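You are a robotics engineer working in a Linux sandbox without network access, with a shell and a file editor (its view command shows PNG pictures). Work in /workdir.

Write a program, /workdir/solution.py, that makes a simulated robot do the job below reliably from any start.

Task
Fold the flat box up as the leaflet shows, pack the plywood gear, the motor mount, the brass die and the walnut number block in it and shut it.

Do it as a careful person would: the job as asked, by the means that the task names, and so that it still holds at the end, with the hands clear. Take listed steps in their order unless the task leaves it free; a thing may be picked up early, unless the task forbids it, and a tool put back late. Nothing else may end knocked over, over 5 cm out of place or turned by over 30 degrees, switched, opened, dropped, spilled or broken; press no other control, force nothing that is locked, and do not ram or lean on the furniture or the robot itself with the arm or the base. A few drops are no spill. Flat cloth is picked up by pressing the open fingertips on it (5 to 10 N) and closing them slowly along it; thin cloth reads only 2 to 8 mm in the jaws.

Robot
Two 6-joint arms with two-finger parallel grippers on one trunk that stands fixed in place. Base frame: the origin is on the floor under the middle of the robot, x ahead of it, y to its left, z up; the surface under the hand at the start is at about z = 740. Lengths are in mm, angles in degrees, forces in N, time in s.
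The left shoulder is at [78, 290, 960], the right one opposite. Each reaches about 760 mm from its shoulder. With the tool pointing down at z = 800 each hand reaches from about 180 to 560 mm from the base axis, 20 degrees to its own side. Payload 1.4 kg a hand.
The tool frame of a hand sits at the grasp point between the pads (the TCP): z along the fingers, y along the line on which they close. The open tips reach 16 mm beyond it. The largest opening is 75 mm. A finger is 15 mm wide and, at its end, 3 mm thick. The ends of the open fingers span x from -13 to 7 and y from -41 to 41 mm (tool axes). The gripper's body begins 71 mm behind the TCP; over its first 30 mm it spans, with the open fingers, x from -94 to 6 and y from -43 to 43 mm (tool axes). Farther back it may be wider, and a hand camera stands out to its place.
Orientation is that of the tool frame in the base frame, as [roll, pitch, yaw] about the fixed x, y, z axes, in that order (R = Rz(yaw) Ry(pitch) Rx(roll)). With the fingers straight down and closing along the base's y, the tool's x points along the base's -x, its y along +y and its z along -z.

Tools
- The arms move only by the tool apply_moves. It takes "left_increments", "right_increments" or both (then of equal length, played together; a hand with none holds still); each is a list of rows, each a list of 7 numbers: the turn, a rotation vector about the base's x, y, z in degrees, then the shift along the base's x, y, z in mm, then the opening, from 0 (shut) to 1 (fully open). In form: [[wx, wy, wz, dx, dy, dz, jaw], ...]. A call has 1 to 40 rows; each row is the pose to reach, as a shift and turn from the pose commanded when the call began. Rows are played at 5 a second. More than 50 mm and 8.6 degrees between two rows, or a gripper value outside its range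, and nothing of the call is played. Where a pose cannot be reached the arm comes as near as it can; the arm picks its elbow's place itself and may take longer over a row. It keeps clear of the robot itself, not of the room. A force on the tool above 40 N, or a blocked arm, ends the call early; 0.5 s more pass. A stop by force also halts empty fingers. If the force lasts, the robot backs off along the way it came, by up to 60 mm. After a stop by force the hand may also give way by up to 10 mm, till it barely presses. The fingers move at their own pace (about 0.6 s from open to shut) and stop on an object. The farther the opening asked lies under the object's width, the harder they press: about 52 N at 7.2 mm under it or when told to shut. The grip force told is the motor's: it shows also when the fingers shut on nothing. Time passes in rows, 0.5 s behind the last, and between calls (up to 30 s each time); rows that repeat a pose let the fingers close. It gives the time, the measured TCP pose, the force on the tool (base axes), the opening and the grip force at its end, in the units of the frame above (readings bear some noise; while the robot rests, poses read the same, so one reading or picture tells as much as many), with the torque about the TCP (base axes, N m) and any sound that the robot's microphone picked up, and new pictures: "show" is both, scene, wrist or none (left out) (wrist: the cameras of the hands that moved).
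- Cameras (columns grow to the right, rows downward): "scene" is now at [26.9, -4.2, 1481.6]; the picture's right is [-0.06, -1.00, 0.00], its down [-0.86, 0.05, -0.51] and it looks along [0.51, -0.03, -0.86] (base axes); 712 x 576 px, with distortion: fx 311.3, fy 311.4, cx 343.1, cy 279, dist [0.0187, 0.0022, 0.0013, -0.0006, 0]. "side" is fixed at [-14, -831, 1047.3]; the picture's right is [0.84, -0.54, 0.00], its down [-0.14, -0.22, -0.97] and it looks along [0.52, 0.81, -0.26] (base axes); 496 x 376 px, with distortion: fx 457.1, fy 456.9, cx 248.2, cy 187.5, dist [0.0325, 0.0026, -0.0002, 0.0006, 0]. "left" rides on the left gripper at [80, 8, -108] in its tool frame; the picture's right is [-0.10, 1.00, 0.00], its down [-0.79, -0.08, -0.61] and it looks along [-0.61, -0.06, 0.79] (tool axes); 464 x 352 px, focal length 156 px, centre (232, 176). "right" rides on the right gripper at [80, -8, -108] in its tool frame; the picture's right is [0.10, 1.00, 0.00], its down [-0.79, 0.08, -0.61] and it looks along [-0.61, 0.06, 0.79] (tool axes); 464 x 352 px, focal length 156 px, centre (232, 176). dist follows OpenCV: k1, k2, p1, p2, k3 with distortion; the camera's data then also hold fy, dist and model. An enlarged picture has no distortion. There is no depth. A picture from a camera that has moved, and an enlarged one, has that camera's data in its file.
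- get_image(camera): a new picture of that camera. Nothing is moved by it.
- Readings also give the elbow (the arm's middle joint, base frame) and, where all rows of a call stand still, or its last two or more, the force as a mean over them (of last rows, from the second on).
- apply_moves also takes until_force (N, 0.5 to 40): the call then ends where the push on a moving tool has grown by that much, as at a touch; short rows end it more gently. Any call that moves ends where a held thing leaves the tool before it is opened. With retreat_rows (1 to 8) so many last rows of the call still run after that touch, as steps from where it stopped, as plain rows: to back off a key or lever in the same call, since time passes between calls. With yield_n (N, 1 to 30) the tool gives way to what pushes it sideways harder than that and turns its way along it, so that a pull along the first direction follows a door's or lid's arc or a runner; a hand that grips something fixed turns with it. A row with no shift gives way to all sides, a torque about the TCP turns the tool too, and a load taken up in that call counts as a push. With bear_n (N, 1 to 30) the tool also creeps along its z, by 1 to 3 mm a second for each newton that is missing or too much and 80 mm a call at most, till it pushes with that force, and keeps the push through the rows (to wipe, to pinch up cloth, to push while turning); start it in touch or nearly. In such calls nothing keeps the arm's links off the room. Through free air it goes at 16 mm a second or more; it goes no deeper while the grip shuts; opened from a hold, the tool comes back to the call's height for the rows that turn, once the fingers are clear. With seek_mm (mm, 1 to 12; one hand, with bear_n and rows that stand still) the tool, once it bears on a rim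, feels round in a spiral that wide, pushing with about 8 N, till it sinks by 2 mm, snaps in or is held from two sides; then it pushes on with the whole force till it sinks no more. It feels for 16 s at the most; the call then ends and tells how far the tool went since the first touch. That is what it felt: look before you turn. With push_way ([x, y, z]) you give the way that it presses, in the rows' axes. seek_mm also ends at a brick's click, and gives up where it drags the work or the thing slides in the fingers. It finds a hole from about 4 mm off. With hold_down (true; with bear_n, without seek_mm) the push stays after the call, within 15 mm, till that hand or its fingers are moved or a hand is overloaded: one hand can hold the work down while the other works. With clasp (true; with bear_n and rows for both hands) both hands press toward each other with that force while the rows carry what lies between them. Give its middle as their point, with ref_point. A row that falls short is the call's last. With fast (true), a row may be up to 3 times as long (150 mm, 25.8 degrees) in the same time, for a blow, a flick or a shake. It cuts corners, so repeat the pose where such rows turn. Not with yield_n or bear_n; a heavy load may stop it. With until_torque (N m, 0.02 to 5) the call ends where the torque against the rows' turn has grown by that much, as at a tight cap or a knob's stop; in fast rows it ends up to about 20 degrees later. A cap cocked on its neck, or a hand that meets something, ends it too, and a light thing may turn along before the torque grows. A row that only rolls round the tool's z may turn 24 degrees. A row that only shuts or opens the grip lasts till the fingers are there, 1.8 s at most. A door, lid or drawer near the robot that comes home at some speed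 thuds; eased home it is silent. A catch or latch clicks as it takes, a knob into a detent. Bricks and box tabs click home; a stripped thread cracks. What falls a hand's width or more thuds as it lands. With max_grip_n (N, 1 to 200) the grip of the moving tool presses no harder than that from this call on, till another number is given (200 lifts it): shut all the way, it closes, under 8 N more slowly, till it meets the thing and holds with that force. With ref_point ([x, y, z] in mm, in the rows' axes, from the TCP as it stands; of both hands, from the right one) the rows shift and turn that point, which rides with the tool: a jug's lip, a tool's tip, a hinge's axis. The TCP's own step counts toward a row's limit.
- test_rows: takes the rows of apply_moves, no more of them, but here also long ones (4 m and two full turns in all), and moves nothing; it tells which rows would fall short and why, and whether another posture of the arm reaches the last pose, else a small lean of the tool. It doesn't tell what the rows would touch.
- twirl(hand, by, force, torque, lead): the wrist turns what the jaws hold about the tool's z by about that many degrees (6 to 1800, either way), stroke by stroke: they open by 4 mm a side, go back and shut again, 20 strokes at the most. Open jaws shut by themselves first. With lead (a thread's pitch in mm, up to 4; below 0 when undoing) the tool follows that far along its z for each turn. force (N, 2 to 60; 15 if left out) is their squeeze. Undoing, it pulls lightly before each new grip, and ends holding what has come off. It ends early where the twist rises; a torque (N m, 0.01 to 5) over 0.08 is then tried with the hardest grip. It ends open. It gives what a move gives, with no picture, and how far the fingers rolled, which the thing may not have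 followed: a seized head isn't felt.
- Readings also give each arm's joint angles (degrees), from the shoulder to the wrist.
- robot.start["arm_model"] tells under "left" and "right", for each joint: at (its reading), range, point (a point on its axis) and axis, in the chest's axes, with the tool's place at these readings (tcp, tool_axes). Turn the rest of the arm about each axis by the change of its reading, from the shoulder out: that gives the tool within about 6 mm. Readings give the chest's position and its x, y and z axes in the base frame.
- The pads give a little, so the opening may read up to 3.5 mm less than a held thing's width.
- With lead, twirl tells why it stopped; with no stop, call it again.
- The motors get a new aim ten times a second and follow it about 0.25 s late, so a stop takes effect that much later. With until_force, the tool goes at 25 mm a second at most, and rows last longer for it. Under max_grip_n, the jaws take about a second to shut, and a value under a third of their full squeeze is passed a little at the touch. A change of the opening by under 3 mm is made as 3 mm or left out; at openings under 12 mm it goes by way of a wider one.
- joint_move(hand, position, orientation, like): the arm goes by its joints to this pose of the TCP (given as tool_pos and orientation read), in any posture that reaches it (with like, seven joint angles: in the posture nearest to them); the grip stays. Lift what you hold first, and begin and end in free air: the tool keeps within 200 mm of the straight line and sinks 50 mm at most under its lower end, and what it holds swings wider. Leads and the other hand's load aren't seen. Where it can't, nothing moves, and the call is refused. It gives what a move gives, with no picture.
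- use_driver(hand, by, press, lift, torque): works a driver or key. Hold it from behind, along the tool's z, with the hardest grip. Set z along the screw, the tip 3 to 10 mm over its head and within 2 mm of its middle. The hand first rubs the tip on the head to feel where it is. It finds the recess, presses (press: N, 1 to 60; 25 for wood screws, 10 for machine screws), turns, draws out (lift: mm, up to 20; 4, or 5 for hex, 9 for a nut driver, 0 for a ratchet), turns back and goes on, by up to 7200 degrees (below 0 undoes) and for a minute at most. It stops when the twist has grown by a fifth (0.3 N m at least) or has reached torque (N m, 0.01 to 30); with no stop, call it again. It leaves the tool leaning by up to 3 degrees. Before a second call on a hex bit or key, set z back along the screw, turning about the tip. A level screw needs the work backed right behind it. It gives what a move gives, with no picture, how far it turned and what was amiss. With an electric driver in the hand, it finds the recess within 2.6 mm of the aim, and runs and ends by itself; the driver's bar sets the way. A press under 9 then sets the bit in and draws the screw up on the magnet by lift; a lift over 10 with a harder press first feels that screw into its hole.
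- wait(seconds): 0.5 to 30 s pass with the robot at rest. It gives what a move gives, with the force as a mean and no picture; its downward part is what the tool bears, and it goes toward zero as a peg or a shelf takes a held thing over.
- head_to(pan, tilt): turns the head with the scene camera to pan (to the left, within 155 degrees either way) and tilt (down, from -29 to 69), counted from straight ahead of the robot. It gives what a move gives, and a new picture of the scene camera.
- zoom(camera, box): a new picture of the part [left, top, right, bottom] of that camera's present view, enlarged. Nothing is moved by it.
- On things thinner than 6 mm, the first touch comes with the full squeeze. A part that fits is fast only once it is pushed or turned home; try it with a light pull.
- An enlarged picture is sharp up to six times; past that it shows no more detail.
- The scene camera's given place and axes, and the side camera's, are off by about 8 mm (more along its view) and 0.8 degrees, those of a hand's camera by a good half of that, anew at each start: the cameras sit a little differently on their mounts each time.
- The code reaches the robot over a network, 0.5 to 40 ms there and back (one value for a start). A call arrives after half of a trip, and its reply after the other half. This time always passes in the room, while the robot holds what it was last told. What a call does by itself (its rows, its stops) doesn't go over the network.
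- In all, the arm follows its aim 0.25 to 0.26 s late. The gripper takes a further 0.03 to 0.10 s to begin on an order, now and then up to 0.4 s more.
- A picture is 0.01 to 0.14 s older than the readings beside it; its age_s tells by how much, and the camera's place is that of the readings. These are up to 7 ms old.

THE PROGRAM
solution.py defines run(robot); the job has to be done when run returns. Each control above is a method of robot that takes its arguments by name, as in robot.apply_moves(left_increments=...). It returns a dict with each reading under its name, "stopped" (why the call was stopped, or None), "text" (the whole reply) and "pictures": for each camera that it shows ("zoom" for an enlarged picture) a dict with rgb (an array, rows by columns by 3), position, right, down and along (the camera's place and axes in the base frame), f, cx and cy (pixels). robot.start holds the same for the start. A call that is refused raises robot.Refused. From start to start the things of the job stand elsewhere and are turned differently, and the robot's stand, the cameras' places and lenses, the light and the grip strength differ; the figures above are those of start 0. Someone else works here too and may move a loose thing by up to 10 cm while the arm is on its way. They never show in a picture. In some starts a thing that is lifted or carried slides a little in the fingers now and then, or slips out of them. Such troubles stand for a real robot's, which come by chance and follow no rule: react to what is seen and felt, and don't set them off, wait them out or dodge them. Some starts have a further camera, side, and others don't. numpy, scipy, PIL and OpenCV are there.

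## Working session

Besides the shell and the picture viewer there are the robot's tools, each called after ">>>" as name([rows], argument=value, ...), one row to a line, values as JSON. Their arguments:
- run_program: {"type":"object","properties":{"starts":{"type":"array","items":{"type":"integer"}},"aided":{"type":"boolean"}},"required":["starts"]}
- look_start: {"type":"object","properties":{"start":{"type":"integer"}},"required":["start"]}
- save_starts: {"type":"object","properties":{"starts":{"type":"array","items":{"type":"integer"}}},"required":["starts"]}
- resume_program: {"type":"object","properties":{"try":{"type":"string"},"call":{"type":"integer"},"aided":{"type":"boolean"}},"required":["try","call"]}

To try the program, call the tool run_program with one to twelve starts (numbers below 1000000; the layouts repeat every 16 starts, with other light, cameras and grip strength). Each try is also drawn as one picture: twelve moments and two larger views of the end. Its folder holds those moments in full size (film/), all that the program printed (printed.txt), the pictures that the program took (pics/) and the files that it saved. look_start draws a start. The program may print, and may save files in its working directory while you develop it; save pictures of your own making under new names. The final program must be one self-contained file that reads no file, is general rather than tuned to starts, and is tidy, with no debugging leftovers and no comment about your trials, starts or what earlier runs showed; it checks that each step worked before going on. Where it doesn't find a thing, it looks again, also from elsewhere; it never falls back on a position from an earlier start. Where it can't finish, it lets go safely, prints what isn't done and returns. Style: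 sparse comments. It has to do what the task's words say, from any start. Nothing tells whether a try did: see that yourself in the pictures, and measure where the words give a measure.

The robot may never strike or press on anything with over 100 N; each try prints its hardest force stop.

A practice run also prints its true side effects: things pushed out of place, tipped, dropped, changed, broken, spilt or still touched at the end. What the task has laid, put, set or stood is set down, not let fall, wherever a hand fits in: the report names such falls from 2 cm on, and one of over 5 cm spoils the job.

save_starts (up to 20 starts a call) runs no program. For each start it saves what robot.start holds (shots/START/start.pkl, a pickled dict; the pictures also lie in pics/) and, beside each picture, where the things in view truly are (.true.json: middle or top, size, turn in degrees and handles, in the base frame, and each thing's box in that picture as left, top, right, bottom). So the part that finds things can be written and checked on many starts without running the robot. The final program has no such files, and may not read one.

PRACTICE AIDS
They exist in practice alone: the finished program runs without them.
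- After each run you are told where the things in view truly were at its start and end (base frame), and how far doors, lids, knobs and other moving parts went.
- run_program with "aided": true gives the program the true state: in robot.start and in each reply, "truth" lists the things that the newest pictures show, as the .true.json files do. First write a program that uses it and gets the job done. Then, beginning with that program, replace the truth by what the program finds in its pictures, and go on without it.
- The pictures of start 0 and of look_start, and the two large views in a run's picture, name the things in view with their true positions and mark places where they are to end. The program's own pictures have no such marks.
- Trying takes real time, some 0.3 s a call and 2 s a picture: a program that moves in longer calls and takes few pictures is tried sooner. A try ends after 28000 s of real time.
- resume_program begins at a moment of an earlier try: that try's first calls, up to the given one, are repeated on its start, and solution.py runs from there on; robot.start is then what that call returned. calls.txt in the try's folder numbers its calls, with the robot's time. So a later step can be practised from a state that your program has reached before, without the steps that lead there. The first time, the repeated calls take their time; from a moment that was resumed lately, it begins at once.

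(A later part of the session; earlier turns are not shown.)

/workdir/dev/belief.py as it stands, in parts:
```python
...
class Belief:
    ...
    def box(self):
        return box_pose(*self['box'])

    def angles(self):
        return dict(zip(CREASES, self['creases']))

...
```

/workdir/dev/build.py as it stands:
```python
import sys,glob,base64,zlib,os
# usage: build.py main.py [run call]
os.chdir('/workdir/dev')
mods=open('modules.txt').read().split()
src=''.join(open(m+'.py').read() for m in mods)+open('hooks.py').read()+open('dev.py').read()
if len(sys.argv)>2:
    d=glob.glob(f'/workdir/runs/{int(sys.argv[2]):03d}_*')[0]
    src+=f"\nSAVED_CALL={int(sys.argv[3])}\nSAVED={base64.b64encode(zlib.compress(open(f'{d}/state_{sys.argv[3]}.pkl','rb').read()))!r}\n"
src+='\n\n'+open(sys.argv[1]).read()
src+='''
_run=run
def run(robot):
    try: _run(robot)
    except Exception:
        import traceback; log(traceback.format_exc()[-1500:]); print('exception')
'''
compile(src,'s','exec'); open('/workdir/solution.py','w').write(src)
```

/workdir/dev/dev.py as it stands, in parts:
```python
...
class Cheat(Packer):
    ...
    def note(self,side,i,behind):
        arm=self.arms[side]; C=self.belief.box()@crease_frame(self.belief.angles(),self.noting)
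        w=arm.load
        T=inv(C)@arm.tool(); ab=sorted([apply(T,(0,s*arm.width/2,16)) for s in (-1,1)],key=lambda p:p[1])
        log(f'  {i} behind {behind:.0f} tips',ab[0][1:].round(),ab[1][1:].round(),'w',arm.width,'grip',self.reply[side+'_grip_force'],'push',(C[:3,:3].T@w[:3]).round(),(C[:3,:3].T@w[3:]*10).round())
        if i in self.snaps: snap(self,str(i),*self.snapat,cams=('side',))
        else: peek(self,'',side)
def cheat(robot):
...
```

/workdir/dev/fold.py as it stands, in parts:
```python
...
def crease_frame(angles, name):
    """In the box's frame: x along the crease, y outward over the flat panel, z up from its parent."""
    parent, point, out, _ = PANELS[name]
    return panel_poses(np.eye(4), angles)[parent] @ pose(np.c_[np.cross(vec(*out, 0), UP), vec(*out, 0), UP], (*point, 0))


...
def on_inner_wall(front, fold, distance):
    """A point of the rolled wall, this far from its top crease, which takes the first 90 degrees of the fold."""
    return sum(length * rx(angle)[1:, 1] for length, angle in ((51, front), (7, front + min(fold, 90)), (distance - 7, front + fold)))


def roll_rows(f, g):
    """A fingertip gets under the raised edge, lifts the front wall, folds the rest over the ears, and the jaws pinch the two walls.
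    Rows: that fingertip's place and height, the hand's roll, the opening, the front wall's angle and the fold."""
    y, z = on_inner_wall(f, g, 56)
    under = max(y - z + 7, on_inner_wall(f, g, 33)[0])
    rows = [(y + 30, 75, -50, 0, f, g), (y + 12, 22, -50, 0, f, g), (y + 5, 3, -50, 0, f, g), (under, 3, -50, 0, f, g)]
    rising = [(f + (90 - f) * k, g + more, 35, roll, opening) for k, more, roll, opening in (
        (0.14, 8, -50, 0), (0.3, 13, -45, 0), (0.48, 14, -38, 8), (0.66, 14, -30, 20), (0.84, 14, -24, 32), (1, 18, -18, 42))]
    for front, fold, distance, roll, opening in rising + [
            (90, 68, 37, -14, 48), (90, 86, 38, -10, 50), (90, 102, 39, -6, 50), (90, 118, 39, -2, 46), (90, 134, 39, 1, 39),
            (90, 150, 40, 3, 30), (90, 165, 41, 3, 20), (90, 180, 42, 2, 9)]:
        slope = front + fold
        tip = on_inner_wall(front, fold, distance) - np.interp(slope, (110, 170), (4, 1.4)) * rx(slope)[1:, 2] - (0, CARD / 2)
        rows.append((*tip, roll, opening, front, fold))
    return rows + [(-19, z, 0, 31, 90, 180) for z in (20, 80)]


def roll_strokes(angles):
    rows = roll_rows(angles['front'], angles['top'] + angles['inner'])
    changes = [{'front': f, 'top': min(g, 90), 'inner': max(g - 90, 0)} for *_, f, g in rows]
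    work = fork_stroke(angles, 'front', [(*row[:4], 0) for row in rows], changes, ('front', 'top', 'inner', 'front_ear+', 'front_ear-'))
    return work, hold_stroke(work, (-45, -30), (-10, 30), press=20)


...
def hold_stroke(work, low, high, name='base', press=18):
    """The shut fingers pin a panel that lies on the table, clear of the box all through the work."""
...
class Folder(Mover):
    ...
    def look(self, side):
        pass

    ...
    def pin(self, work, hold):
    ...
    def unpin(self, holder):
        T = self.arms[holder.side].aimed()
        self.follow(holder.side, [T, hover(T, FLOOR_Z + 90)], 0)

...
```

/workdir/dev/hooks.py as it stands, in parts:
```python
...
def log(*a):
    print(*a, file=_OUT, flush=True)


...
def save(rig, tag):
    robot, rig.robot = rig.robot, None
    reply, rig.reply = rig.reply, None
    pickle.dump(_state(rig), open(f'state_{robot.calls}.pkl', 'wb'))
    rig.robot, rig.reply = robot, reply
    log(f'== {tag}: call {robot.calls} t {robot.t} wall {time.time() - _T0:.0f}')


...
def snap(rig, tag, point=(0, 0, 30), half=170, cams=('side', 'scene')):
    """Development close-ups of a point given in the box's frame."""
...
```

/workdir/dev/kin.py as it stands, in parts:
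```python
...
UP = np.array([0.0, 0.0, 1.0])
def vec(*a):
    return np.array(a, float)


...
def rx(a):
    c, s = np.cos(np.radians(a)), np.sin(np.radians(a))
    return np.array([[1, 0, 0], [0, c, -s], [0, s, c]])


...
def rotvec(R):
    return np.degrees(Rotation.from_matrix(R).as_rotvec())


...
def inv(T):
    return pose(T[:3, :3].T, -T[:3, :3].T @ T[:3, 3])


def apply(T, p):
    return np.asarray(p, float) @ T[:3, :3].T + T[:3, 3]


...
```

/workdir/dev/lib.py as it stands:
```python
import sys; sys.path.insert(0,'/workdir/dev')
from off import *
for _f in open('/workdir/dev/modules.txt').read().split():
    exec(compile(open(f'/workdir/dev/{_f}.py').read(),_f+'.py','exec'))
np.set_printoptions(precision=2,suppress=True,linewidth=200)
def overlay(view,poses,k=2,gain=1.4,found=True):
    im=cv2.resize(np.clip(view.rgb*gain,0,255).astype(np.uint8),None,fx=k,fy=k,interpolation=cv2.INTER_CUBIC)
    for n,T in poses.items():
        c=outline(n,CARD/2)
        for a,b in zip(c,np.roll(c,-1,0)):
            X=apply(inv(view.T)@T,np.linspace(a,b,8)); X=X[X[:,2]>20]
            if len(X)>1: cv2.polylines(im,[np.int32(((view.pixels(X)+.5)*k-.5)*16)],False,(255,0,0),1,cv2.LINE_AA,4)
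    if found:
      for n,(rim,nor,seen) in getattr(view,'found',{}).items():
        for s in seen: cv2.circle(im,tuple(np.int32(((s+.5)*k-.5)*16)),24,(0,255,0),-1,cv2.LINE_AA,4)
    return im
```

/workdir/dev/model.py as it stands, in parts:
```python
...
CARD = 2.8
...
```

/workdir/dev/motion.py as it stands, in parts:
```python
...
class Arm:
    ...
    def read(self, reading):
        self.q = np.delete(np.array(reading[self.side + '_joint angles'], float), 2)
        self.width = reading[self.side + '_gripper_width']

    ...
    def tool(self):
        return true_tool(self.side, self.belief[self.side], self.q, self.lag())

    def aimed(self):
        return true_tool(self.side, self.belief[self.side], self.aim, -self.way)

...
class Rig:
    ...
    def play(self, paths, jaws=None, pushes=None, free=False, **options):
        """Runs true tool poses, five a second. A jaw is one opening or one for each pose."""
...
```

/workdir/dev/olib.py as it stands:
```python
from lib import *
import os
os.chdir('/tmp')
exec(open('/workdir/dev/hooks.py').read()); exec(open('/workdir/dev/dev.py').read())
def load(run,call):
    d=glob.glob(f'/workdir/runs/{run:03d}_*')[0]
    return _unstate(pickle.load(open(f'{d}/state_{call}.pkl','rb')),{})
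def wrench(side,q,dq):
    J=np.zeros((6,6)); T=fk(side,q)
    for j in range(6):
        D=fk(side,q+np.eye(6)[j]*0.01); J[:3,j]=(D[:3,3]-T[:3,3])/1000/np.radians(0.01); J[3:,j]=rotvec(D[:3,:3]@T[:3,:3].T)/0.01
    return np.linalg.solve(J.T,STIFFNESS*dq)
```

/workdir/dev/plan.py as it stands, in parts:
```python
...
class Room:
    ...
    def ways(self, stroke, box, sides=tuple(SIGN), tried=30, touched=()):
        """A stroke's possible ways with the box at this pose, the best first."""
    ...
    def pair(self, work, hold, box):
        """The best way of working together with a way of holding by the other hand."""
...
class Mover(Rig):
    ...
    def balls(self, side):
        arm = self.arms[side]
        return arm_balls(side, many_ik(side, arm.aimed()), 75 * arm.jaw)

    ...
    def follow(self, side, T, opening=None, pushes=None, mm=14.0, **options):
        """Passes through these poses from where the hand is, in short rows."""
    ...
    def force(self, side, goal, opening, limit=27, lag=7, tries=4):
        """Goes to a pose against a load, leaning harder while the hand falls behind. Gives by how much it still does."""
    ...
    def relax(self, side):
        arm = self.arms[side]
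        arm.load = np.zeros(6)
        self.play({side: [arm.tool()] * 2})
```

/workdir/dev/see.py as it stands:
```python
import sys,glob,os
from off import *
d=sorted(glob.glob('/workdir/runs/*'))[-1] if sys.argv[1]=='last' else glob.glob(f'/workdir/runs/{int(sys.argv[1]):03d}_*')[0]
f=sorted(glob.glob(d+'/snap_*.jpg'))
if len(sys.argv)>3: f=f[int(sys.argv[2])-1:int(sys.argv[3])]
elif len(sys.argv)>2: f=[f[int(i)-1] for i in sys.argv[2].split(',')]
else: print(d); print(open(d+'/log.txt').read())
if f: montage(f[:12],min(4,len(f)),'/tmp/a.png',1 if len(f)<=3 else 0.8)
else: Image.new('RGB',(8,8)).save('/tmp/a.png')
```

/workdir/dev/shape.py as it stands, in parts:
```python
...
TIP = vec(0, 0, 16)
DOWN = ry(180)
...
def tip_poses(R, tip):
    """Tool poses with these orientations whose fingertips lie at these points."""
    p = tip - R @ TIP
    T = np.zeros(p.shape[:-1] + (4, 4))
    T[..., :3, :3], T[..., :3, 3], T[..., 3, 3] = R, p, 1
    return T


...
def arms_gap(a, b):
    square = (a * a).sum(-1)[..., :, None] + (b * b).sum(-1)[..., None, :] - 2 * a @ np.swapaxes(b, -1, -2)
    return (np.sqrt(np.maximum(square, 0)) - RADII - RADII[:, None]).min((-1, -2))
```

View /tmp/a.png

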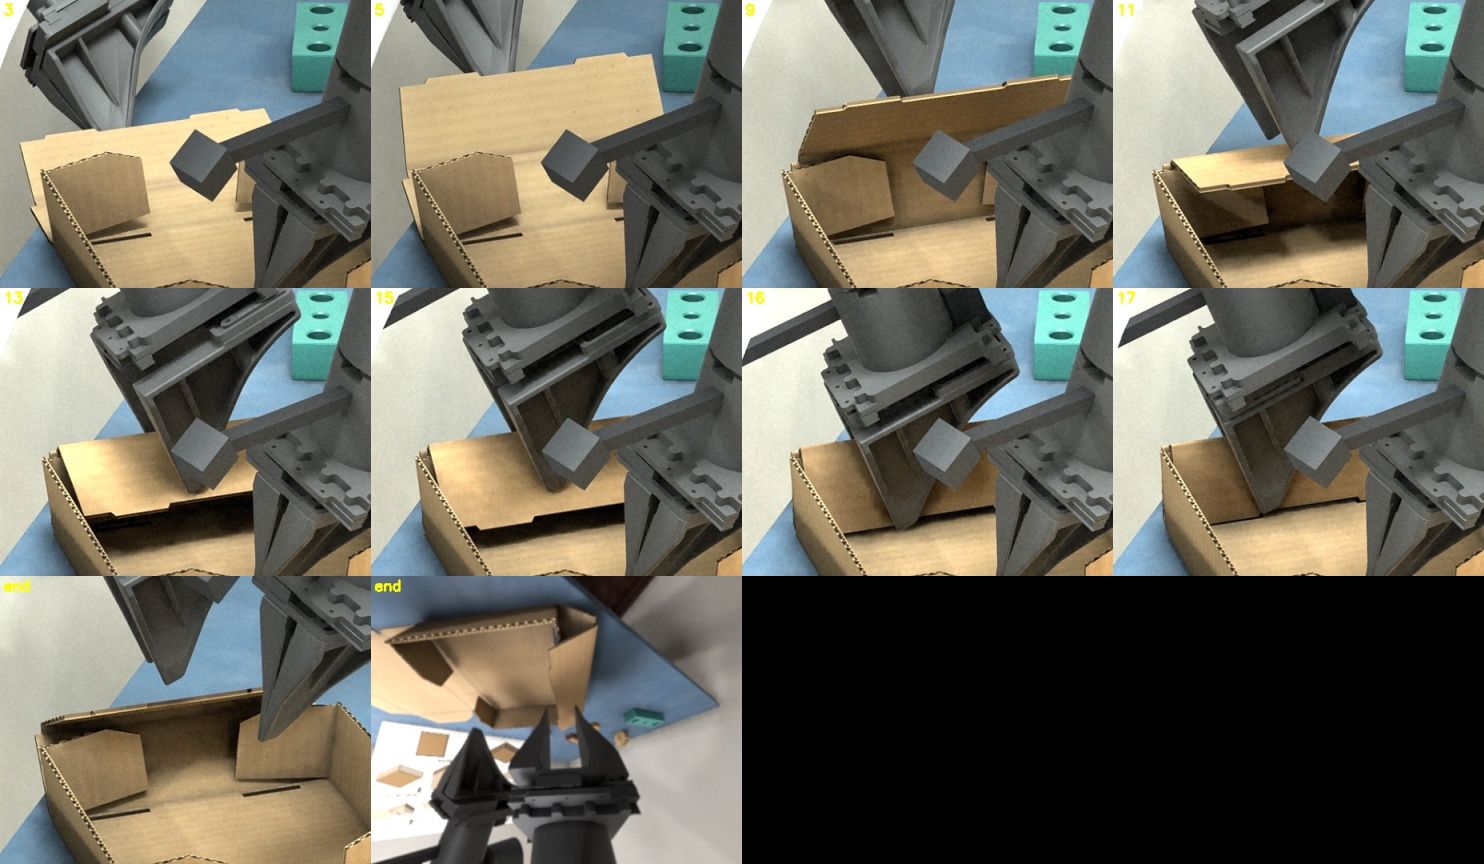

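```bash
cd /workdir/dev; python3 - <<'E'
s=open('fold.py').read()
a=s.index("    rising = [(f + (90"); b=s.index("def roll_strokes")
s=s[:a]+'''    rising = [(f + (90 - f) * k, g + more, roll, opening) for k, more, roll, opening in (
        (0.14, 8, -50, 0), (0.3, 13, -45, 0), (0.48, 14, -38, 8), (0.66, 14, -30, 20), (0.84, 14, -24, 32), (1, 18, -22, 42))]
    for front, fold, roll, opening in rising + [(90, 68, -22, 46), (90, 86, -22, 43), (90, 100, -22, 40)]:
        slope = front + fold
        tip = on_inner_wall(front, fold, 35) - np.interp(slope, (110, 170), (4, 1.4)) * rx(slope)[1:, 2] - (0, CARD / 2)
        rows.append((*tip, roll, opening, front, fold))
    return rows + [(y, z, roll, opening, 90, fold) for y, z, roll, opening, fold in (
        (-24, 56, -22, 29, 90), (-15, 59, -22, 19, 85), (-15, 54, -18, 19, 100), (-15, 48, -12, 19, 125), (-15, 40, -5, 19, 145),
        (-15, 28, 0, 19, 160), (-14, 12, 4, 19, 170), (-10, 8, 8, 16, 178), (-8, 8, 8, 12.5, 180), (-19, 20, 0, 31, 180), (-19, 80, 0, 31, 180))]


'''+s[b:]
open('fold.py','w').write(s)
E
cat > e7.py <<'E'
def run(robot):
    rig=cheat(robot); rig.look('right')
    way,holder=rig.pin(*roll_strokes(rig.belief.angles()))
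    T=rig.belief.box()@way.T; s=way.side; log(s,way.score,holder.T[2][:3,3],rotvec(way.T[-1][:3,:3]@DOWN))
    rig.noting='front'; rig.snaps=(12,14,15,16,17,19,20,21); rig.snapat=((90,0,35),110)
    rig.follow(s,T[:10],way.opening[:10])
    rows=roll_rows(rig.belief['front'],rig.belief['top']+rig.belief['inner'])
    for i in range(10,len(T)-2):
        b=rig.force(s,T[i],way.opening[i],limit=24,lag=4,tries=1 if i in (13,14) or i>18 else 4); log(np.array(rows[i])); rig.note(s,i,b)
        if i==14: save(rig,'narrow')
        if apply(rig.arms[s].tool(),TIP)[2]<765: rig.arms[s].load[:]=0
    save(rig,'pinched')
    rig.relax(s)
    rig.follow(s,T[-2:],way.opening[-2:])
    rig.unpin(holder); rig.look(s)
    snap(rig,'end',*rig.snapat,cams=('side',s))
    save(rig,'front')
E
python3 build.py e7.py 49 313
```

```text
(no output)
```

>>> resume_program(try="049_start14", call=313, aided=true)

```text
start 14: the program ran to its end; ended at 549 s after 1 calls; force stops 0; side effects: none; picture: runs/050_start14/film.png
truly, at the start (base frame, mm): flat box middle [325.0, -154.0, 741.0], turned 123.0 degrees; plywood gear middle [702.0, 155.0, 749.0], turned 101.0 degrees; flat box inside top [324.0, -155.0, 743.0], turned 123.0 degrees; motor mount middle [558.0, -33.0, 748.0], turned 109.0 degrees; brass die middle [504.0, 60.0, 748.0], turned 18.0 degrees; walnut number block middle [713.0, -9.0, 749.0], turned 27.0 degrees; flat box right side middle [264.0, -60.0, 741.0], turned to -0.0 degrees (shut 90.0, open 0.0); flat box back wall middle [236.0, -213.0, 741.0], turned to -0.0 degrees (shut 90.0, open 0.0); flat box front wall middle [415.0, -96.0, 741.0], turned to -0.0 degrees (shut 90.0, open 0.0); flat box right back ear middle [175.0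, -119.0, 741.0], turned to 0.0 degrees (shut 90.0, open 0.0); flat box right front ear middle [354.0, -2.0, 741.0], turned to -0.0 degrees (shut 90.0, open 0.0); flat box left side middle [387.0, -248.0, 741.0], turned to 0.0 degrees (shut 90.0, open 0.0); flat box wall top middle [439.0, -80.0, 741.0], turned to -0.0 degrees (shut 90.0, open 0.0); flat box inner wall middle [463.0, -64.0, 741.0], turned to -0.0 degrees (shut 90.0, open 0.0); flat box left back ear middle [297.0, -306.0, 741.0], turned to 0.0 degrees (shut 90.0, open 0.0); flat box left front ear middle [477.0, -189.0, 741.0], turned to -0.0 degrees (shut 90.0, open 0.0)
truly, at the end (base frame, mm): flat box middle [382.0, -88.0, 742.0], turned 169.0 degrees; plywood gear middle [701.0, 121.0, 765.0], turned 148.0 degrees; flat box inside top [382.0, -89.0, 743.0], turned 169.0 degrees; motor mount middle [596.0, -128.0, 748.0], turned 90.0 degrees; brass die middle [614.0, 34.0, 748.0], turned 0.0 degrees; walnut number block middle [684.0, -36.0, 749.0], turned 27.0 degrees; flat box inner wall middle [414.0, 72.0, 750.0], turned to 15.4 degrees (shut 90.0, open 0.0); flat box wall top middle [409.0, 46.0, 742.0], turned to 4.1 degrees (shut 90.0, open 0.0); flat box right front ear middle [338.0, 3.0, 771.0], turned to 85.0 degrees (shut 90.0, open 0.0); flat box front wall middle [403.0, 17.0, 742.0], turned to -0.7 degrees (shut 90.0, open 0.0); flat box left front ear middle [457.0, -19.0, 770.0], turned to 82.9 degrees (shut 90.0, open 0.0); flat box right side middle [294.0, -70.0, 767.0], turned to 82.2 degrees (shut 90.0, open 0.0); flat box left side middle [469.0, -105.0, 767.0], turned to 84.8 degrees (shut 90.0, open 0.0); flat box right back ear middle [306.0, -155.0, 771.0], turned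 to 84.8 degrees (shut 90.0, open 0.0); carriage middle [594.0, 162.0, 754.0], turned -124.0 degrees; flat box lid middle [342.0, -293.0, 741.0], turned to 0.0 degrees (shut 90.0, open 0.0)
truly, parts that move: flat box right side turns from 90 (shut) to 0 (open) degrees: -0 at the start, -0 to 85.4 on the way, 82.2 at the end; flat box back wall turns from 90 (shut) to 0 (open) degrees: -0 at the start, -0 to 0.1 on the way, 0 at the end; flat box front wall turns from 90 (shut) to 0 (open) degrees: -0 at the start, -0.8 to 0.1 on the way, -0.7 at the end; flat box right back ear turns from 90 (shut) to 0 (open) degrees: 0 at the start, -0.7 to 147.8 on the way, 84.8 at the end; flat box right front ear turns from 90 (shut) to 0 (open) degrees: -0 at the start, -0.8 to 146.7 on the way, 85 at the end; flat box left side turns from 90 (shut) to 0 (open) degrees: 0 at the start, 0 to 85.1 on the way, 84.8 at the end; flat box wall top turns from 90 (shut) to 0 (open) degrees: -0 at the start, -0.1 to 19.1 on the way, 4.1 at the end; flat box inner wall turns from 90 (shut) to 0 (open) degrees: -0 at the start, -0 to 41.8 on the way, 15.4 at the end
exception
```

```bash
cd /workdir/dev; python3 see.py last
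```

```text
/workdir/runs/050_start14
   look 548.6 box 382,-88,742 79 t0 inner=15.4 front_ear-=82.9 side-=84.8 back_ear+=84.8 front_ear+=85.0 side+=82.2 top=4.1
Traceback (most recent call last):
  File "solution.py", line 1583, in run
    try: _run(robot)
         ~~~~^^^^^^^
  File "solution.py", line 1565, in run
    way,holder=rig.pin(*roll_strokes(rig.belief.angles()))
               ~~~~~~~^^^^^^^^^^^^^^^^^^^^^^^^^^^^^^^^^^^^
  File "solution.py", line 1280, in pin
    raise Trouble('no way to hold and fold')
<run_path>.Trouble: no way to hold and fold
```

View /tmp/a.png

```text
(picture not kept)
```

```bash
cd /workdir/dev; cat > t2.py <<'E'
from olib import *
rig=load(49,313); A=rig.belief.angles()
w,h=roll_strokes(A); print(len(w.T),len(h.T)); box=rig.belief.box()
ws=rig.room.ways(w,box); print([(x.side,round(x.score,1)) for x in ws[:5]],len(ws))
b=rig.room.pair(w,h,box); print(b and (b[0],b[1].side))
if ws:
    hs=rig.room.ways(h,box,{'right'},60); print(len(hs))
    g=np.array([[arms_gap(x.balls[-1][None],y.balls) for x in hs] for y in ws]); i,j=np.unravel_index(g.min(2).argmax(),g.shape[:2]); print(g[i,j], hs[j].T[2][:3,3])
E
python3 t2.py
```

```text
31 319
[('left', np.float64(10.6)), ('left', np.float64(10.2)), ('left', np.float64(9.7)), ('left', np.float64(9.5)), ('left', np.float64(8.8))] 13
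None
58
[187.8 187.1 188.7 175.4 152.5 132.3 110.1  87.5  65.1  46.3  37.5  34.4  34.2  42.5  50.   45.8  40.2  31.1  23.7  21.8  17.5  17.8  24.2  15.6] [-41.6  12.1  18.4]
```

```bash
cd /workdir/dev; python3 - <<'E'
s=open('fold.py').read()
s=s.replace("(-14, 12, 4, 19, 170), (-10, 8, 8, 16, 178), (-8, 8, 8, 12.5, 180)","(-14, 12, 2, 19, 170), (-10, 8, 4, 15.5, 178), (-8, 8, 4, 12.2, 180)")
s=s.replace("hold_stroke(work, (-45, -30), (-10, 30), press=20)","hold_stroke(work, (-50, -40), (-25, 40), press=20)")
open('fold.py','w').write(s)
E
python3 t2.py; python3 build.py e7.py 49 313
```

```text
33 321
[('left', np.float64(11.1)), ('left', np.float64(10.7)), ('left', np.float64(10.2)), ('left', np.float64(10.2)), ('left', np.float64(9.3))] 14
(np.float64(14.672395147770544), 'left')
58
[227.8 224.3 220.3 204.9 188.4 169.  147.  123.8  98.7  75.4  62.7  58.   57.7  69.   78.3  73.3  64.7  51.1  40.5  38.4  38.4  38.8  41.9  56. ] [-45.2  18.1  17.5]
```

>>> resume_program(try="049_start14", call=313, aided=true)

```text
start 14: the program ran to its end; ended at 589 s after 48 calls; force stops 1, the hardest at 42 N; side effects: parts box is still touched; parts box front is still touched; parts box roll is still touched; parts box inner is still touched; picture: runs/051_start14/film.png
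truly, at the start (base frame, mm): flat box middle [325.0, -154.0, 741.0], turned 123.0 degrees; plywood gear middle [702.0, 155.0, 749.0], turned 101.0 degrees; flat box inside top [324.0, -155.0, 743.0], turned 123.0 degrees; motor mount middle [558.0, -33.0, 748.0], turned 109.0 degrees; brass die middle [504.0, 60.0, 748.0], turned 18.0 degrees; walnut number block middle [713.0, -9.0, 749.0], turned 27.0 degrees; flat box right side middle [264.0, -60.0, 741.0], turned to -0.0 degrees (shut 90.0, open 0.0); flat box back wall middle [236.0, -213.0, 741.0], turned to -0.0 degrees (shut 90.0, open 0.0); flat box front wall middle [415.0, -96.0, 741.0], turned to -0.0 degrees (shut 90.0, open 0.0); flat box right back ear middle [175.0, -119.0, 741.0], turned to 0.0 degrees (shut 90.0, open 0.0); flat box right front ear middle [354.0, -2.0, 741.0], turned to -0.0 degrees (shut 90.0, open 0.0); flat box left side middle [387.0, -248.0, 741.0], turned to 0.0 degrees (shut 90.0, open 0.0); flat box wall top middle [439.0, -80.0, 741.0], turned to -0.0 degrees (shut 90.0, open 0.0); flat box inner wall middle [463.0, -64.0, 741.0], turned to -0.0 degrees (shut 90.0, open 0.0); flat box left back ear middle [297.0, -306.0, 741.0], turned to 0.0 degrees (shut 90.0, open 0.0); flat box left front ear middle [477.0, -189.0, 741.0], turned to -0.0 degrees (shut 90.0, open 0.0)
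truly, at the end (base frame, mm): flat box middle [383.0, -88.0, 741.0], turned 169.0 degrees; plywood gear middle [701.0, 121.0, 765.0], turned 148.0 degrees; flat box inside top [382.0, -89.0, 743.0], turned 169.0 degrees; motor mount middle [596.0, -128.0, 748.0], turned 90.0 degrees; brass die middle [614.0, 34.0, 748.0], turned 0.0 degrees; walnut number block middle [684.0, -36.0, 749.0], turned 27.0 degrees; flat box wall top middle [398.0, -11.0, 795.0], turned to 41.6 degrees (shut 90.0, open 0.0); flat box inner wall middle [393.0, -35.0, 785.0], turned to 76.1 degrees (shut 90.0, open 0.0); flat box front wall middle [399.0, -8.0, 767.0], turned to 90.7 degrees (shut 90.0, open 0.0); flat box right front ear middle [339.0, -1.0, 770.0], turned to 93.8 degrees (shut 90.0, open 0.0); flat box left back ear middle [426.0, -179.0, 770.0], turned to 85.0 degrees (shut 90.0, open 0.0); flat box back wall middle [361.0, -193.0, 742.0], turned to 0.2 degrees (shut 90.0, open 0.0); flat box right back ear middle [307.0, -155.0, 770.0], turned to 84.8 degrees (shut 90.0, open 0.0); flat box left side middle [470.0, -105.0, 767.0], turned to 83.9 degrees (shut 90.0, open 0.0); flat box left front ear middle [457.0, -25.0, 770.0], turned to 93.7 degrees (shut 90.0, open 0.0); flat box right side middle [295.0, -70.0, 767.0], turned to 83.7 degrees (shut 90.0, open 0.0)
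truly, parts that move: flat box right side turns from 90 (shut) to 0 (open) degrees: -0 at the start, -0 to 83.7 on the way, 83.7 at the end; flat box back wall turns from 90 (shut) to 0 (open) degrees: -0 at the start, -0 to 0.2 on the way, 0.2 at the end; flat box front wall turns from 90 (shut) to 0 (open) degrees: -0 at the start, -0.7 to 91.3 on the way, 90.7 at the end; flat box right back ear turns from 90 (shut) to 0 (open) degrees: 0 at the start, 0 to 84.8 on the way, 84.8 at the end; flat box right front ear turns from 90 (shut) to 0 (open) degrees: -0 at the start, -0 to 96.7 on the way, 93.8 at the end; flat box left side turns from 90 (shut) to 0 (open) degrees: 0 at the start, 0 to 84.8 on the way, 83.9 at the end; flat box wall top turns from 90 (shut) to 0 (open) degrees: -0 at the start, -0 to 44.9 on the way, 41.6 at the end; flat box inner wall turns from 90 (shut) to 0 (open) degrees: -0 at the start, -0 to 76.2 on the way, 76.1 at the end
exception
```

```bash
cd /workdir/dev; python3 see.py last
```

```text
/workdir/runs/051_start14
   look 548.6 box 382,-88,742 79 t0 inner=15.4 front_ear-=82.9 side-=84.8 back_ear+=84.8 front_ear+=85.0 side+=82.2 top=4.1
   look 552.7 box 382,-88,742 79 t0 back_ear-=85.0
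   look 558.0 box 382,-88,741 79 t0 
left 7.6 [-39.1 -11.8  17.6] [-18.8 -18.8 -88.6]
[-31.7  64.5 -22.   46.   90.   68. ]
  10 behind 4 tips [-32.  71.] [ 9. 53.] w 44.5 grip 0.0 push [-0. -0. -2.] [0. 0. 0.]
   *  box 382,-88,741 79 t0 front=91.0 inner=41.6 front_ear-=95.6 side-=83.0 front_ear+=94.4 top=26.0
[-34.8  53.4 -22.   43.   90.   86. ]
  11 behind 4 tips [-37.  59.] [ 4. 42.] w 44.5 grip 0.3 push [-1.  1. -1.] [0. 0. 0.]
   *  box 382,-88,741 79 t0 inner=43.3 front_ear-=98.1 front_ear+=96.7 top=44.0
[-34.8  46.1 -22.   40.   90.  100. ]
  12 behind 3 tips [-34.  51.] [ 2. 35.] w 39.8 grip 1.1 push [-1.  1. -3.] [0. 0. 0.]
   [1] 12 side: box 382,-88,741 79 t0 inner=60.8 front_ear-=95.7 front_ear+=95.3 top=42.8
   >> 336 stopped in row 2 (left hand): the held thing left the tool; the commanded pose is now the measured one
[-24  56 -22  29  90  90]
  13 behind 8 tips [-18.  53.] [ 9. 42.] w 28.9 grip 1.5 push [-2.  1. -2.] [0. 0. 0.]
   *  box 382,-88,741 79 t0 front=82.9 inner=70.4 front_ear-=88.4 front_ear+=88.3 top=38.7
[-15  59 -22  19  90  85]
  14 behind 7 tips [-10.  57.] [ 7. 51.] w 18.0 grip 3.0 push [-1.  0. -2.] [0. 0. 0.]
   [2] 14 side: box 382,-88,741 79 t0 front=85.1 inner=64.2 side+=83.4 top=33.6
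== narrow: call 340 t 575.4 wall 75
[-15  54 -18  19  90 100]
  15 behind 4 tips [-15.  59.] [ 2. 53.] w 17.3 grip 0.3 push [ 1.  0. -4.] [0. 0. 0.]
   [3] 15 side: box 382,-88,741 79 t0 front=90.2 inner=57.1 front_ear-=92.0 front_ear+=92.5
[-15  48 -12  19  90 125]
  16 behind 5 tips [-16.  56.] [ 1. 52.] w 17.3 grip 0.0 push [ 4. -0. -9.] [0. 0. 0.]
   [4] 16 side: box 382,-88,741 79 t0 inner=63.2 front_ear-=93.4 front_ear+=94.0 top=39.0
[-15  40  -5  19  90 145]
  17 behind 10 tips [-17.  53.] [ 0. 51.] w 17.3 grip 0.0 push [  9.  -1. -20.] [0. 0. 0.]
   [5] 17 side: box 382,-88,741 79 t0 inner=69.7 front_ear-=95.0 top=41.7
[-15  28   0  19  90 160]
  18 behind 15 tips [-17.  46.] [ 0. 46.] w 17.7 grip 1.4 push [ 10.  -2. -22.] [0. 0. 0.]
   *  box 383,-88,741 79 t0 inner=75.3 side-=83.9
   >> 361 stopped in row 2 (left hand): the force on the tool passed its limit at 42 N (the readings are from after the stop); the commanded pose is now the measured one
Traceback (most recent call last):
  File "solution.py", line 1583, in run
    try: _run(robot)
         ~~~~^^^^^^^
  File "solution.py", line 1571, in run
    b=rig.force(s,T[i],way.opening[i],limit=24,lag=4,tries=1 if i in (13,14) or i>18 else 4); log(np.array(rows[i])); rig.note(s,i,b)
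  File "solution.py", line 1004, in force
    self.follow(side, goal, opening, mm=10)
    ~~~~~~~~~~~^^^^^^^^^^^^^^^^^^^^^^^^^^^^
  File "solution.py", line 999, in follow
    self.play({side: path}, {side: np.clip(jaws, 0, 1)}, {side: forces}, **options)
    ~~~~~~~~~^^^^^^^^^^^^^^^^^^^^^^^^^^^^^^^^^^^^^^^^^^^^^^^^^^^^^^^^^^^^^^^^^^^^^^
  File "solution.py", line 746, in play
    steps = self.send(self.short_rows(steps), options)
  File "solution.py", line 783, in send
    raise Stopped(stop)
<run_path>.Stopped: stopped in row 2 (left hand): the force on the tool passed its limit at 42 N (the readings are from after the stop); the commanded pose is now the measured one
```

View /tmp/a.png

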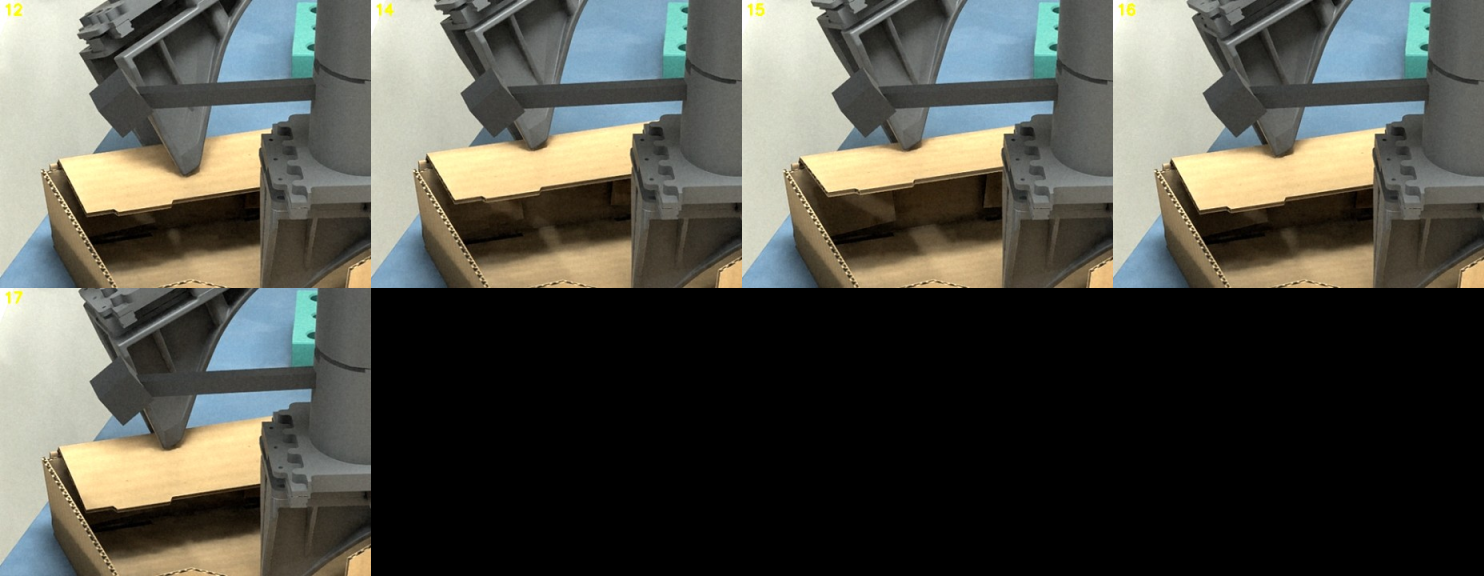

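```bash
cd /workdir/dev; cat > e9.py <<'E'
def run(robot):
    rig=cheat(robot); rig.look('right'); s='left'; arm=rig.arms[s]; arm.load[:]=0
    C=rig.belief.box()@crease_frame(rig.belief.angles(),'front')
    T0=inv(C)@arm.aimed(); x=apply(T0,TIP)[0]; R0=rx(-2)@T0[:3,:3]
    rig.noting='front'; rig.snaps=(); rig.snapat=((90,0,35),110)
    def at(roll,h,w):
        R=rx(roll)@R0; O=vec(x,1.4,51-h)
        return C@tip_poses(R,O-rx(roll)@vec(0,w/2,0))
    def gap(roll,h): return 8.6*np.cos(np.radians(roll))-(4.3+h)*np.sin(np.radians(roll))
    for roll,h,f in ((-20,22,10),(-25,12,18),(-15,32,18)):
        log('try',roll,h,f)
        w=gap(roll,h)+1
        rig.follow(s,[at(0,h+8,15),at(roll/2,h+4,w),at(roll,h,w),at(roll,h,w)],[15,w,w,w]); rig.note(s,0,0)
        rig.play({s:[at(roll,h,w-2)]*3},{s:0}); rig.note(s,1,0)
        rig.play({s:[at(roll,h,w-2)]*2},{s:0},{s:-f*UP}); rig.note(s,2,0)
        for r in (roll*0.66,roll*0.33,0,6,12):
            rig.play({s:[at(r,h,gap(min(r,0),h))]*2},{s:0},{s:-f*UP}); rig.note(s,round(r),0)
        snap(rig,'',*rig.snapat,cams=('side',))
        rig.play({s:[at(0,h,9)]*2},{s:0}); rig.note(s,9,0)
    save(rig,'sheared')
E
python3 build.py e9.py 49 365
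```

```text
(no output)
```

>>> resume_program(try="049_start14", call=365, aided=true)

```text
start 14: the program ran to its end; ended at 626 s after 59 calls; force stops 0; side effects: parts box is still touched; parts box front is still touched; parts box inner is still touched; picture: runs/052_start14/film.png
truly, at the start (base frame, mm): flat box middle [325.0, -154.0, 741.0], turned 123.0 degrees; plywood gear middle [702.0, 155.0, 749.0], turned 101.0 degrees; flat box inside top [324.0, -155.0, 743.0], turned 123.0 degrees; motor mount middle [558.0, -33.0, 748.0], turned 109.0 degrees; brass die middle [504.0, 60.0, 748.0], turned 18.0 degrees; walnut number block middle [713.0, -9.0, 749.0], turned 27.0 degrees; flat box right side middle [264.0, -60.0, 741.0], turned to -0.0 degrees (shut 90.0, open 0.0); flat box back wall middle [236.0, -213.0, 741.0], turned to -0.0 degrees (shut 90.0, open 0.0); flat box front wall middle [415.0, -96.0, 741.0], turned to -0.0 degrees (shut 90.0, open 0.0); flat box right back ear middle [175.0, -119.0, 741.0], turned to 0.0 degrees (shut 90.0, open 0.0); flat box right front ear middle [354.0, -2.0, 741.0], turned to -0.0 degrees (shut 90.0, open 0.0); flat box left side middle [387.0, -248.0, 741.0], turned to 0.0 degrees (shut 90.0, open 0.0); flat box wall top middle [439.0, -80.0, 741.0], turned to -0.0 degrees (shut 90.0, open 0.0); flat box inner wall middle [463.0, -64.0, 741.0], turned to -0.0 degrees (shut 90.0, open 0.0); flat box left back ear middle [297.0, -306.0, 741.0], turned to 0.0 degrees (shut 90.0, open 0.0); flat box left front ear middle [477.0, -189.0, 741.0], turned to -0.0 degrees (shut 90.0, open 0.0)
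truly, at the end (base frame, mm): flat box middle [382.0, -86.0, 741.0], turned 169.0 degrees; plywood gear middle [701.0, 121.0, 765.0], turned 148.0 degrees; flat box inside top [382.0, -88.0, 743.0], turned 169.0 degrees; motor mount middle [596.0, -128.0, 748.0], turned 90.0 degrees; brass die middle [614.0, 34.0, 748.0], turned 0.0 degrees; walnut number block middle [684.0, -36.0, 749.0], turned 27.0 degrees; flat box inner wall middle [397.0, -12.0, 771.0], turned to 120.5 degrees (shut 90.0, open 0.0); flat box front wall middle [398.0, -6.0, 767.0], turned to 90.5 degrees (shut 90.0, open 0.0); flat box wall top middle [397.0, -9.0, 794.0], turned to 59.0 degrees (shut 90.0, open 0.0); flat box right front ear middle [340.0, 2.0, 768.0], turned to 89.9 degrees (shut 90.0, open 0.0); flat box back wall middle [361.0, -191.0, 742.0], turned to 0.3 degrees (shut 90.0, open 0.0); flat box right back ear middle [308.0, -154.0, 768.0], turned to 84.7 degrees (shut 90.0, open 0.0); flat box left back ear middle [424.0, -177.0, 768.0], turned to 85.0 degrees (shut 90.0, open 0.0); flat box right side middle [296.0, -69.0, 767.0], turned to 87.9 degrees (shut 90.0, open 0.0); flat box left side middle [468.0, -103.0, 767.0], turned to 87.9 degrees (shut 90.0, open 0.0); flat box lid middle [341.0, -291.0, 742.0], turned to -0.3 degrees (shut 90.0, open 0.0)
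truly, parts that move: flat box right side turns from 90 (shut) to 0 (open) degrees: -0 at the start, -0 to 88 on the way, 87.9 at the end; flat box back wall turns from 90 (shut) to 0 (open) degrees: -0 at the start, -0 to 1.7 on the way, 0.3 at the end; flat box front wall turns from 90 (shut) to 0 (open) degrees: -0 at the start, -0.7 to 91.6 on the way, 90.5 at the end; flat box right back ear turns from 90 (shut) to 0 (open) degrees: 0 at the start, 0 to 84.8 on the way, 84.7 at the end; flat box right front ear turns from 90 (shut) to 0 (open) degrees: -0 at the start, -0 to 98.9 on the way, 89.9 at the end; flat box left side turns from 90 (shut) to 0 (open) degrees: 0 at the start, 0 to 88.1 on the way, 87.9 at the end; flat box wall top turns from 90 (shut) to 0 (open) degrees: -0 at the start, -0 to 61.4 on the way, 59 at the end; flat box inner wall turns from 90 (shut) to 0 (open) degrees: -0 at the start, -0 to 125.3 on the way, 120.5 at the end
```

```bash
cd /workdir/dev; python3 see.py last
```

```text
/workdir/runs/052_start14
   look 589.9 box 382,-87,744 79 t2 back=1.7 front=90.5 inner=120.2 back_ear-=85.0 front_ear-=90.0 side-=87.8 back_ear+=84.8 front_ear+=90.0 side+=87.7 top=59.3
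try -20 22 10
  0 behind 0 tips [-15.  30.] [ 1. 24.] w 17.7 grip 9.4 push [0. 0. 0.] [0. 0. 0.]
   *  box 382,-87,741 79 t0 back=0.3 front=89.6 inner=117.5 top=44.0
  1 behind 0 tips [-14.  29.] [ 1. 24.] w 16.0 grip 46.5 push [0. 0. 0.] [0. 0. 0.]
   *  box 382,-87,741 79 t0 inner=122.0 top=42.7
  2 behind 0 tips [-14.  30.] [ 1. 24.] w 16.0 grip 46.4 push [0. 0. 0.] [0. 0. 0.]
   *  box 382,-87,741 79 t0 
  -13 behind 0 tips [-11.  26.] [ 1. 24.] w 11.9 grip 55.3 push [0. 0. 0.] [0. 0. 0.]
   *  box 382,-87,741 79 t0 top=50.5
  -7 behind 0 tips [-9. 25.] [ 1. 24.] w 9.5 grip 55.2 push [0. 0. 0.] [0. 0. 0.]
   *  box 382,-87,741 79 t0 front=90.5 top=57.0
  0 behind 0 tips [-7. 25.] [ 2. 25.] w 8.2 grip 55.1 push [0. 0. 0.] [0. 0. 0.]
   *  box 382,-87,741 79 t0 inner=120.7 top=58.7
  6 behind 0 tips [-8. 24.] [ 1. 25.] w 8.8 grip 55.5 push [0. 0. 0.] [0. 0. 0.]
   *  box 382,-87,741 79 t0 
  12 behind 0 tips [-8. 24.] [ 3. 25.] w 10.9 grip 55.3 push [0. 0. 0.] [0. 0. 0.]
   *  box 382,-87,741 79 t0 inner=119.2 top=60.3
   [1]  side: box 382,-87,741 79 t0 
  9 behind 0 tips [-7. 25.] [ 1. 25.] w 8.2 grip 55.0 push [0. 0. 0.] [0. 0. 0.]
   *  box 382,-87,741 79 t0 inner=121.2 top=58.2
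try -25 12 18
  0 behind 0 tips [-13.  39.] [ 2. 33.] w 16.3 grip 10.8 push [0. 0. 0.] [0. 0. 0.]
   *  box 382,-86,741 79 t0 front=89.1 inner=113.6 top=42.8
  1 behind 0 tips [-12.  40.] [ 2. 34.] w 14.6 grip 47.1 push [0. 0. 0.] [0. 0. 0.]
   *  box 382,-86,741 79 t0 front=89.9 inner=124.4 top=33.0
  2 behind 0 tips [-9. 38.] [ 4. 32.] w 14.6 grip 46.7 push [0. 0. 0.] [0. 0. 0.]
   *  box 382,-86,741 79 t0 inner=125.3 top=31.8
  -16 behind 0 tips [-8. 36.] [ 4. 33.] w 12.2 grip 34.4 push [0. 0. 0.] [0. 0. 0.]
   *  box 382,-86,741 79 t0 inner=122.4 top=43.3
  -8 behind 0 tips [-7. 35.] [ 3. 34.] w 9.5 grip 55.3 push [0. 0. 0.] [0. 0. 0.]
   *  box 382,-86,741 79 t0 top=51.3
  0 behind 0 tips [-6. 33.] [ 2. 33.] w 8.2 grip 55.6 push [0. 0. 0.] [0. 0. 0.]
   *  box 382,-86,741 79 t0 inner=121.0 top=58.4
  6 behind 0 tips [-7. 33.] [ 2. 33.] w 8.8 grip 55.4 push [0. 0. 0.] [0. 0. 0.]
   *  box 382,-86,741 79 t0 inner=119.9 top=59.6
  12 behind 0 tips [-7. 32.] [ 3. 34.] w 10.5 grip 55.2 push [0. 0. 0.] [0. 0. 0.]
   *  box 382,-86,741 79 t0 
   [2]  side: box 382,-86,741 79 t0 
  9 behind 0 tips [-6. 33.] [ 1. 33.] w 7.8 grip 54.4 push [0. 0. 0.] [0. 0. 0.]
   *  box 382,-86,741 79 t0 inner=121.5 top=57.8
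try -15 32 18
  0 behind 0 tips [-15.  21.] [ 2. 16.] w 17.3 grip 4.8 push [0. 0. 0.] [0. 0. 0.]
   *  box 382,-86,741 79 t0 inner=116.7 top=49.3
  1 behind 0 tips [-13.  21.] [ 2. 17.] w 15.0 grip 55.0 push [0. 0. 0.] [0. 0. 0.]
   *  box 382,-86,741 79 t0 inner=120.6
  2 behind 0 tips [-10.  18.] [ 4. 15.] w 15.0 grip 55.3 push [0. 0. 0.] [0. 0. 0.]
   *  box 382,-86,741 79 t0 
  -10 behind 0 tips [-7. 16.] [ 3. 15.] w 10.5 grip 55.4 push [0. 0. 0.] [0. 0. 0.]
   *  box 382,-86,741 79 t0 top=57.0
  -5 behind 0 tips [-6. 16.] [ 3. 16.] w 8.8 grip 45.9 push [0. 0. 0.] [0. 0. 0.]
   *  box 382,-86,741 79 t0 top=59.3
  0 behind 0 tips [-4. 16.] [ 4. 16.] w 8.2 grip 44.2 push [0. 0. 0.] [0. 0. 0.]
   *  box 382,-86,741 79 t0 inner=119.6
  6 behind 0 tips [-6. 15.] [ 3. 16.] w 9.2 grip 50.0 push [0. 0. 0.] [0. 0. 0.]
   *  box 382,-86,741 79 t0 top=60.5
  12 behind 0 tips [-7. 14.] [ 5. 16.] w 12.2 grip 54.7 push [0. 0. 0.] [0. 0. 0.]
   *  box 382,-86,741 79 t0 inner=118.2 top=61.4
   [3]  side: box 382,-86,741 79 t0 
  9 behind 0 tips [-6. 16.] [ 2. 16.] w 8.2 grip 53.0 push [0. 0. 0.] [0. 0. 0.]
   *  box 382,-86,741 79 t0 inner=120.5 top=59.0
== sheared: call 424 t 625.5 wall 206
```

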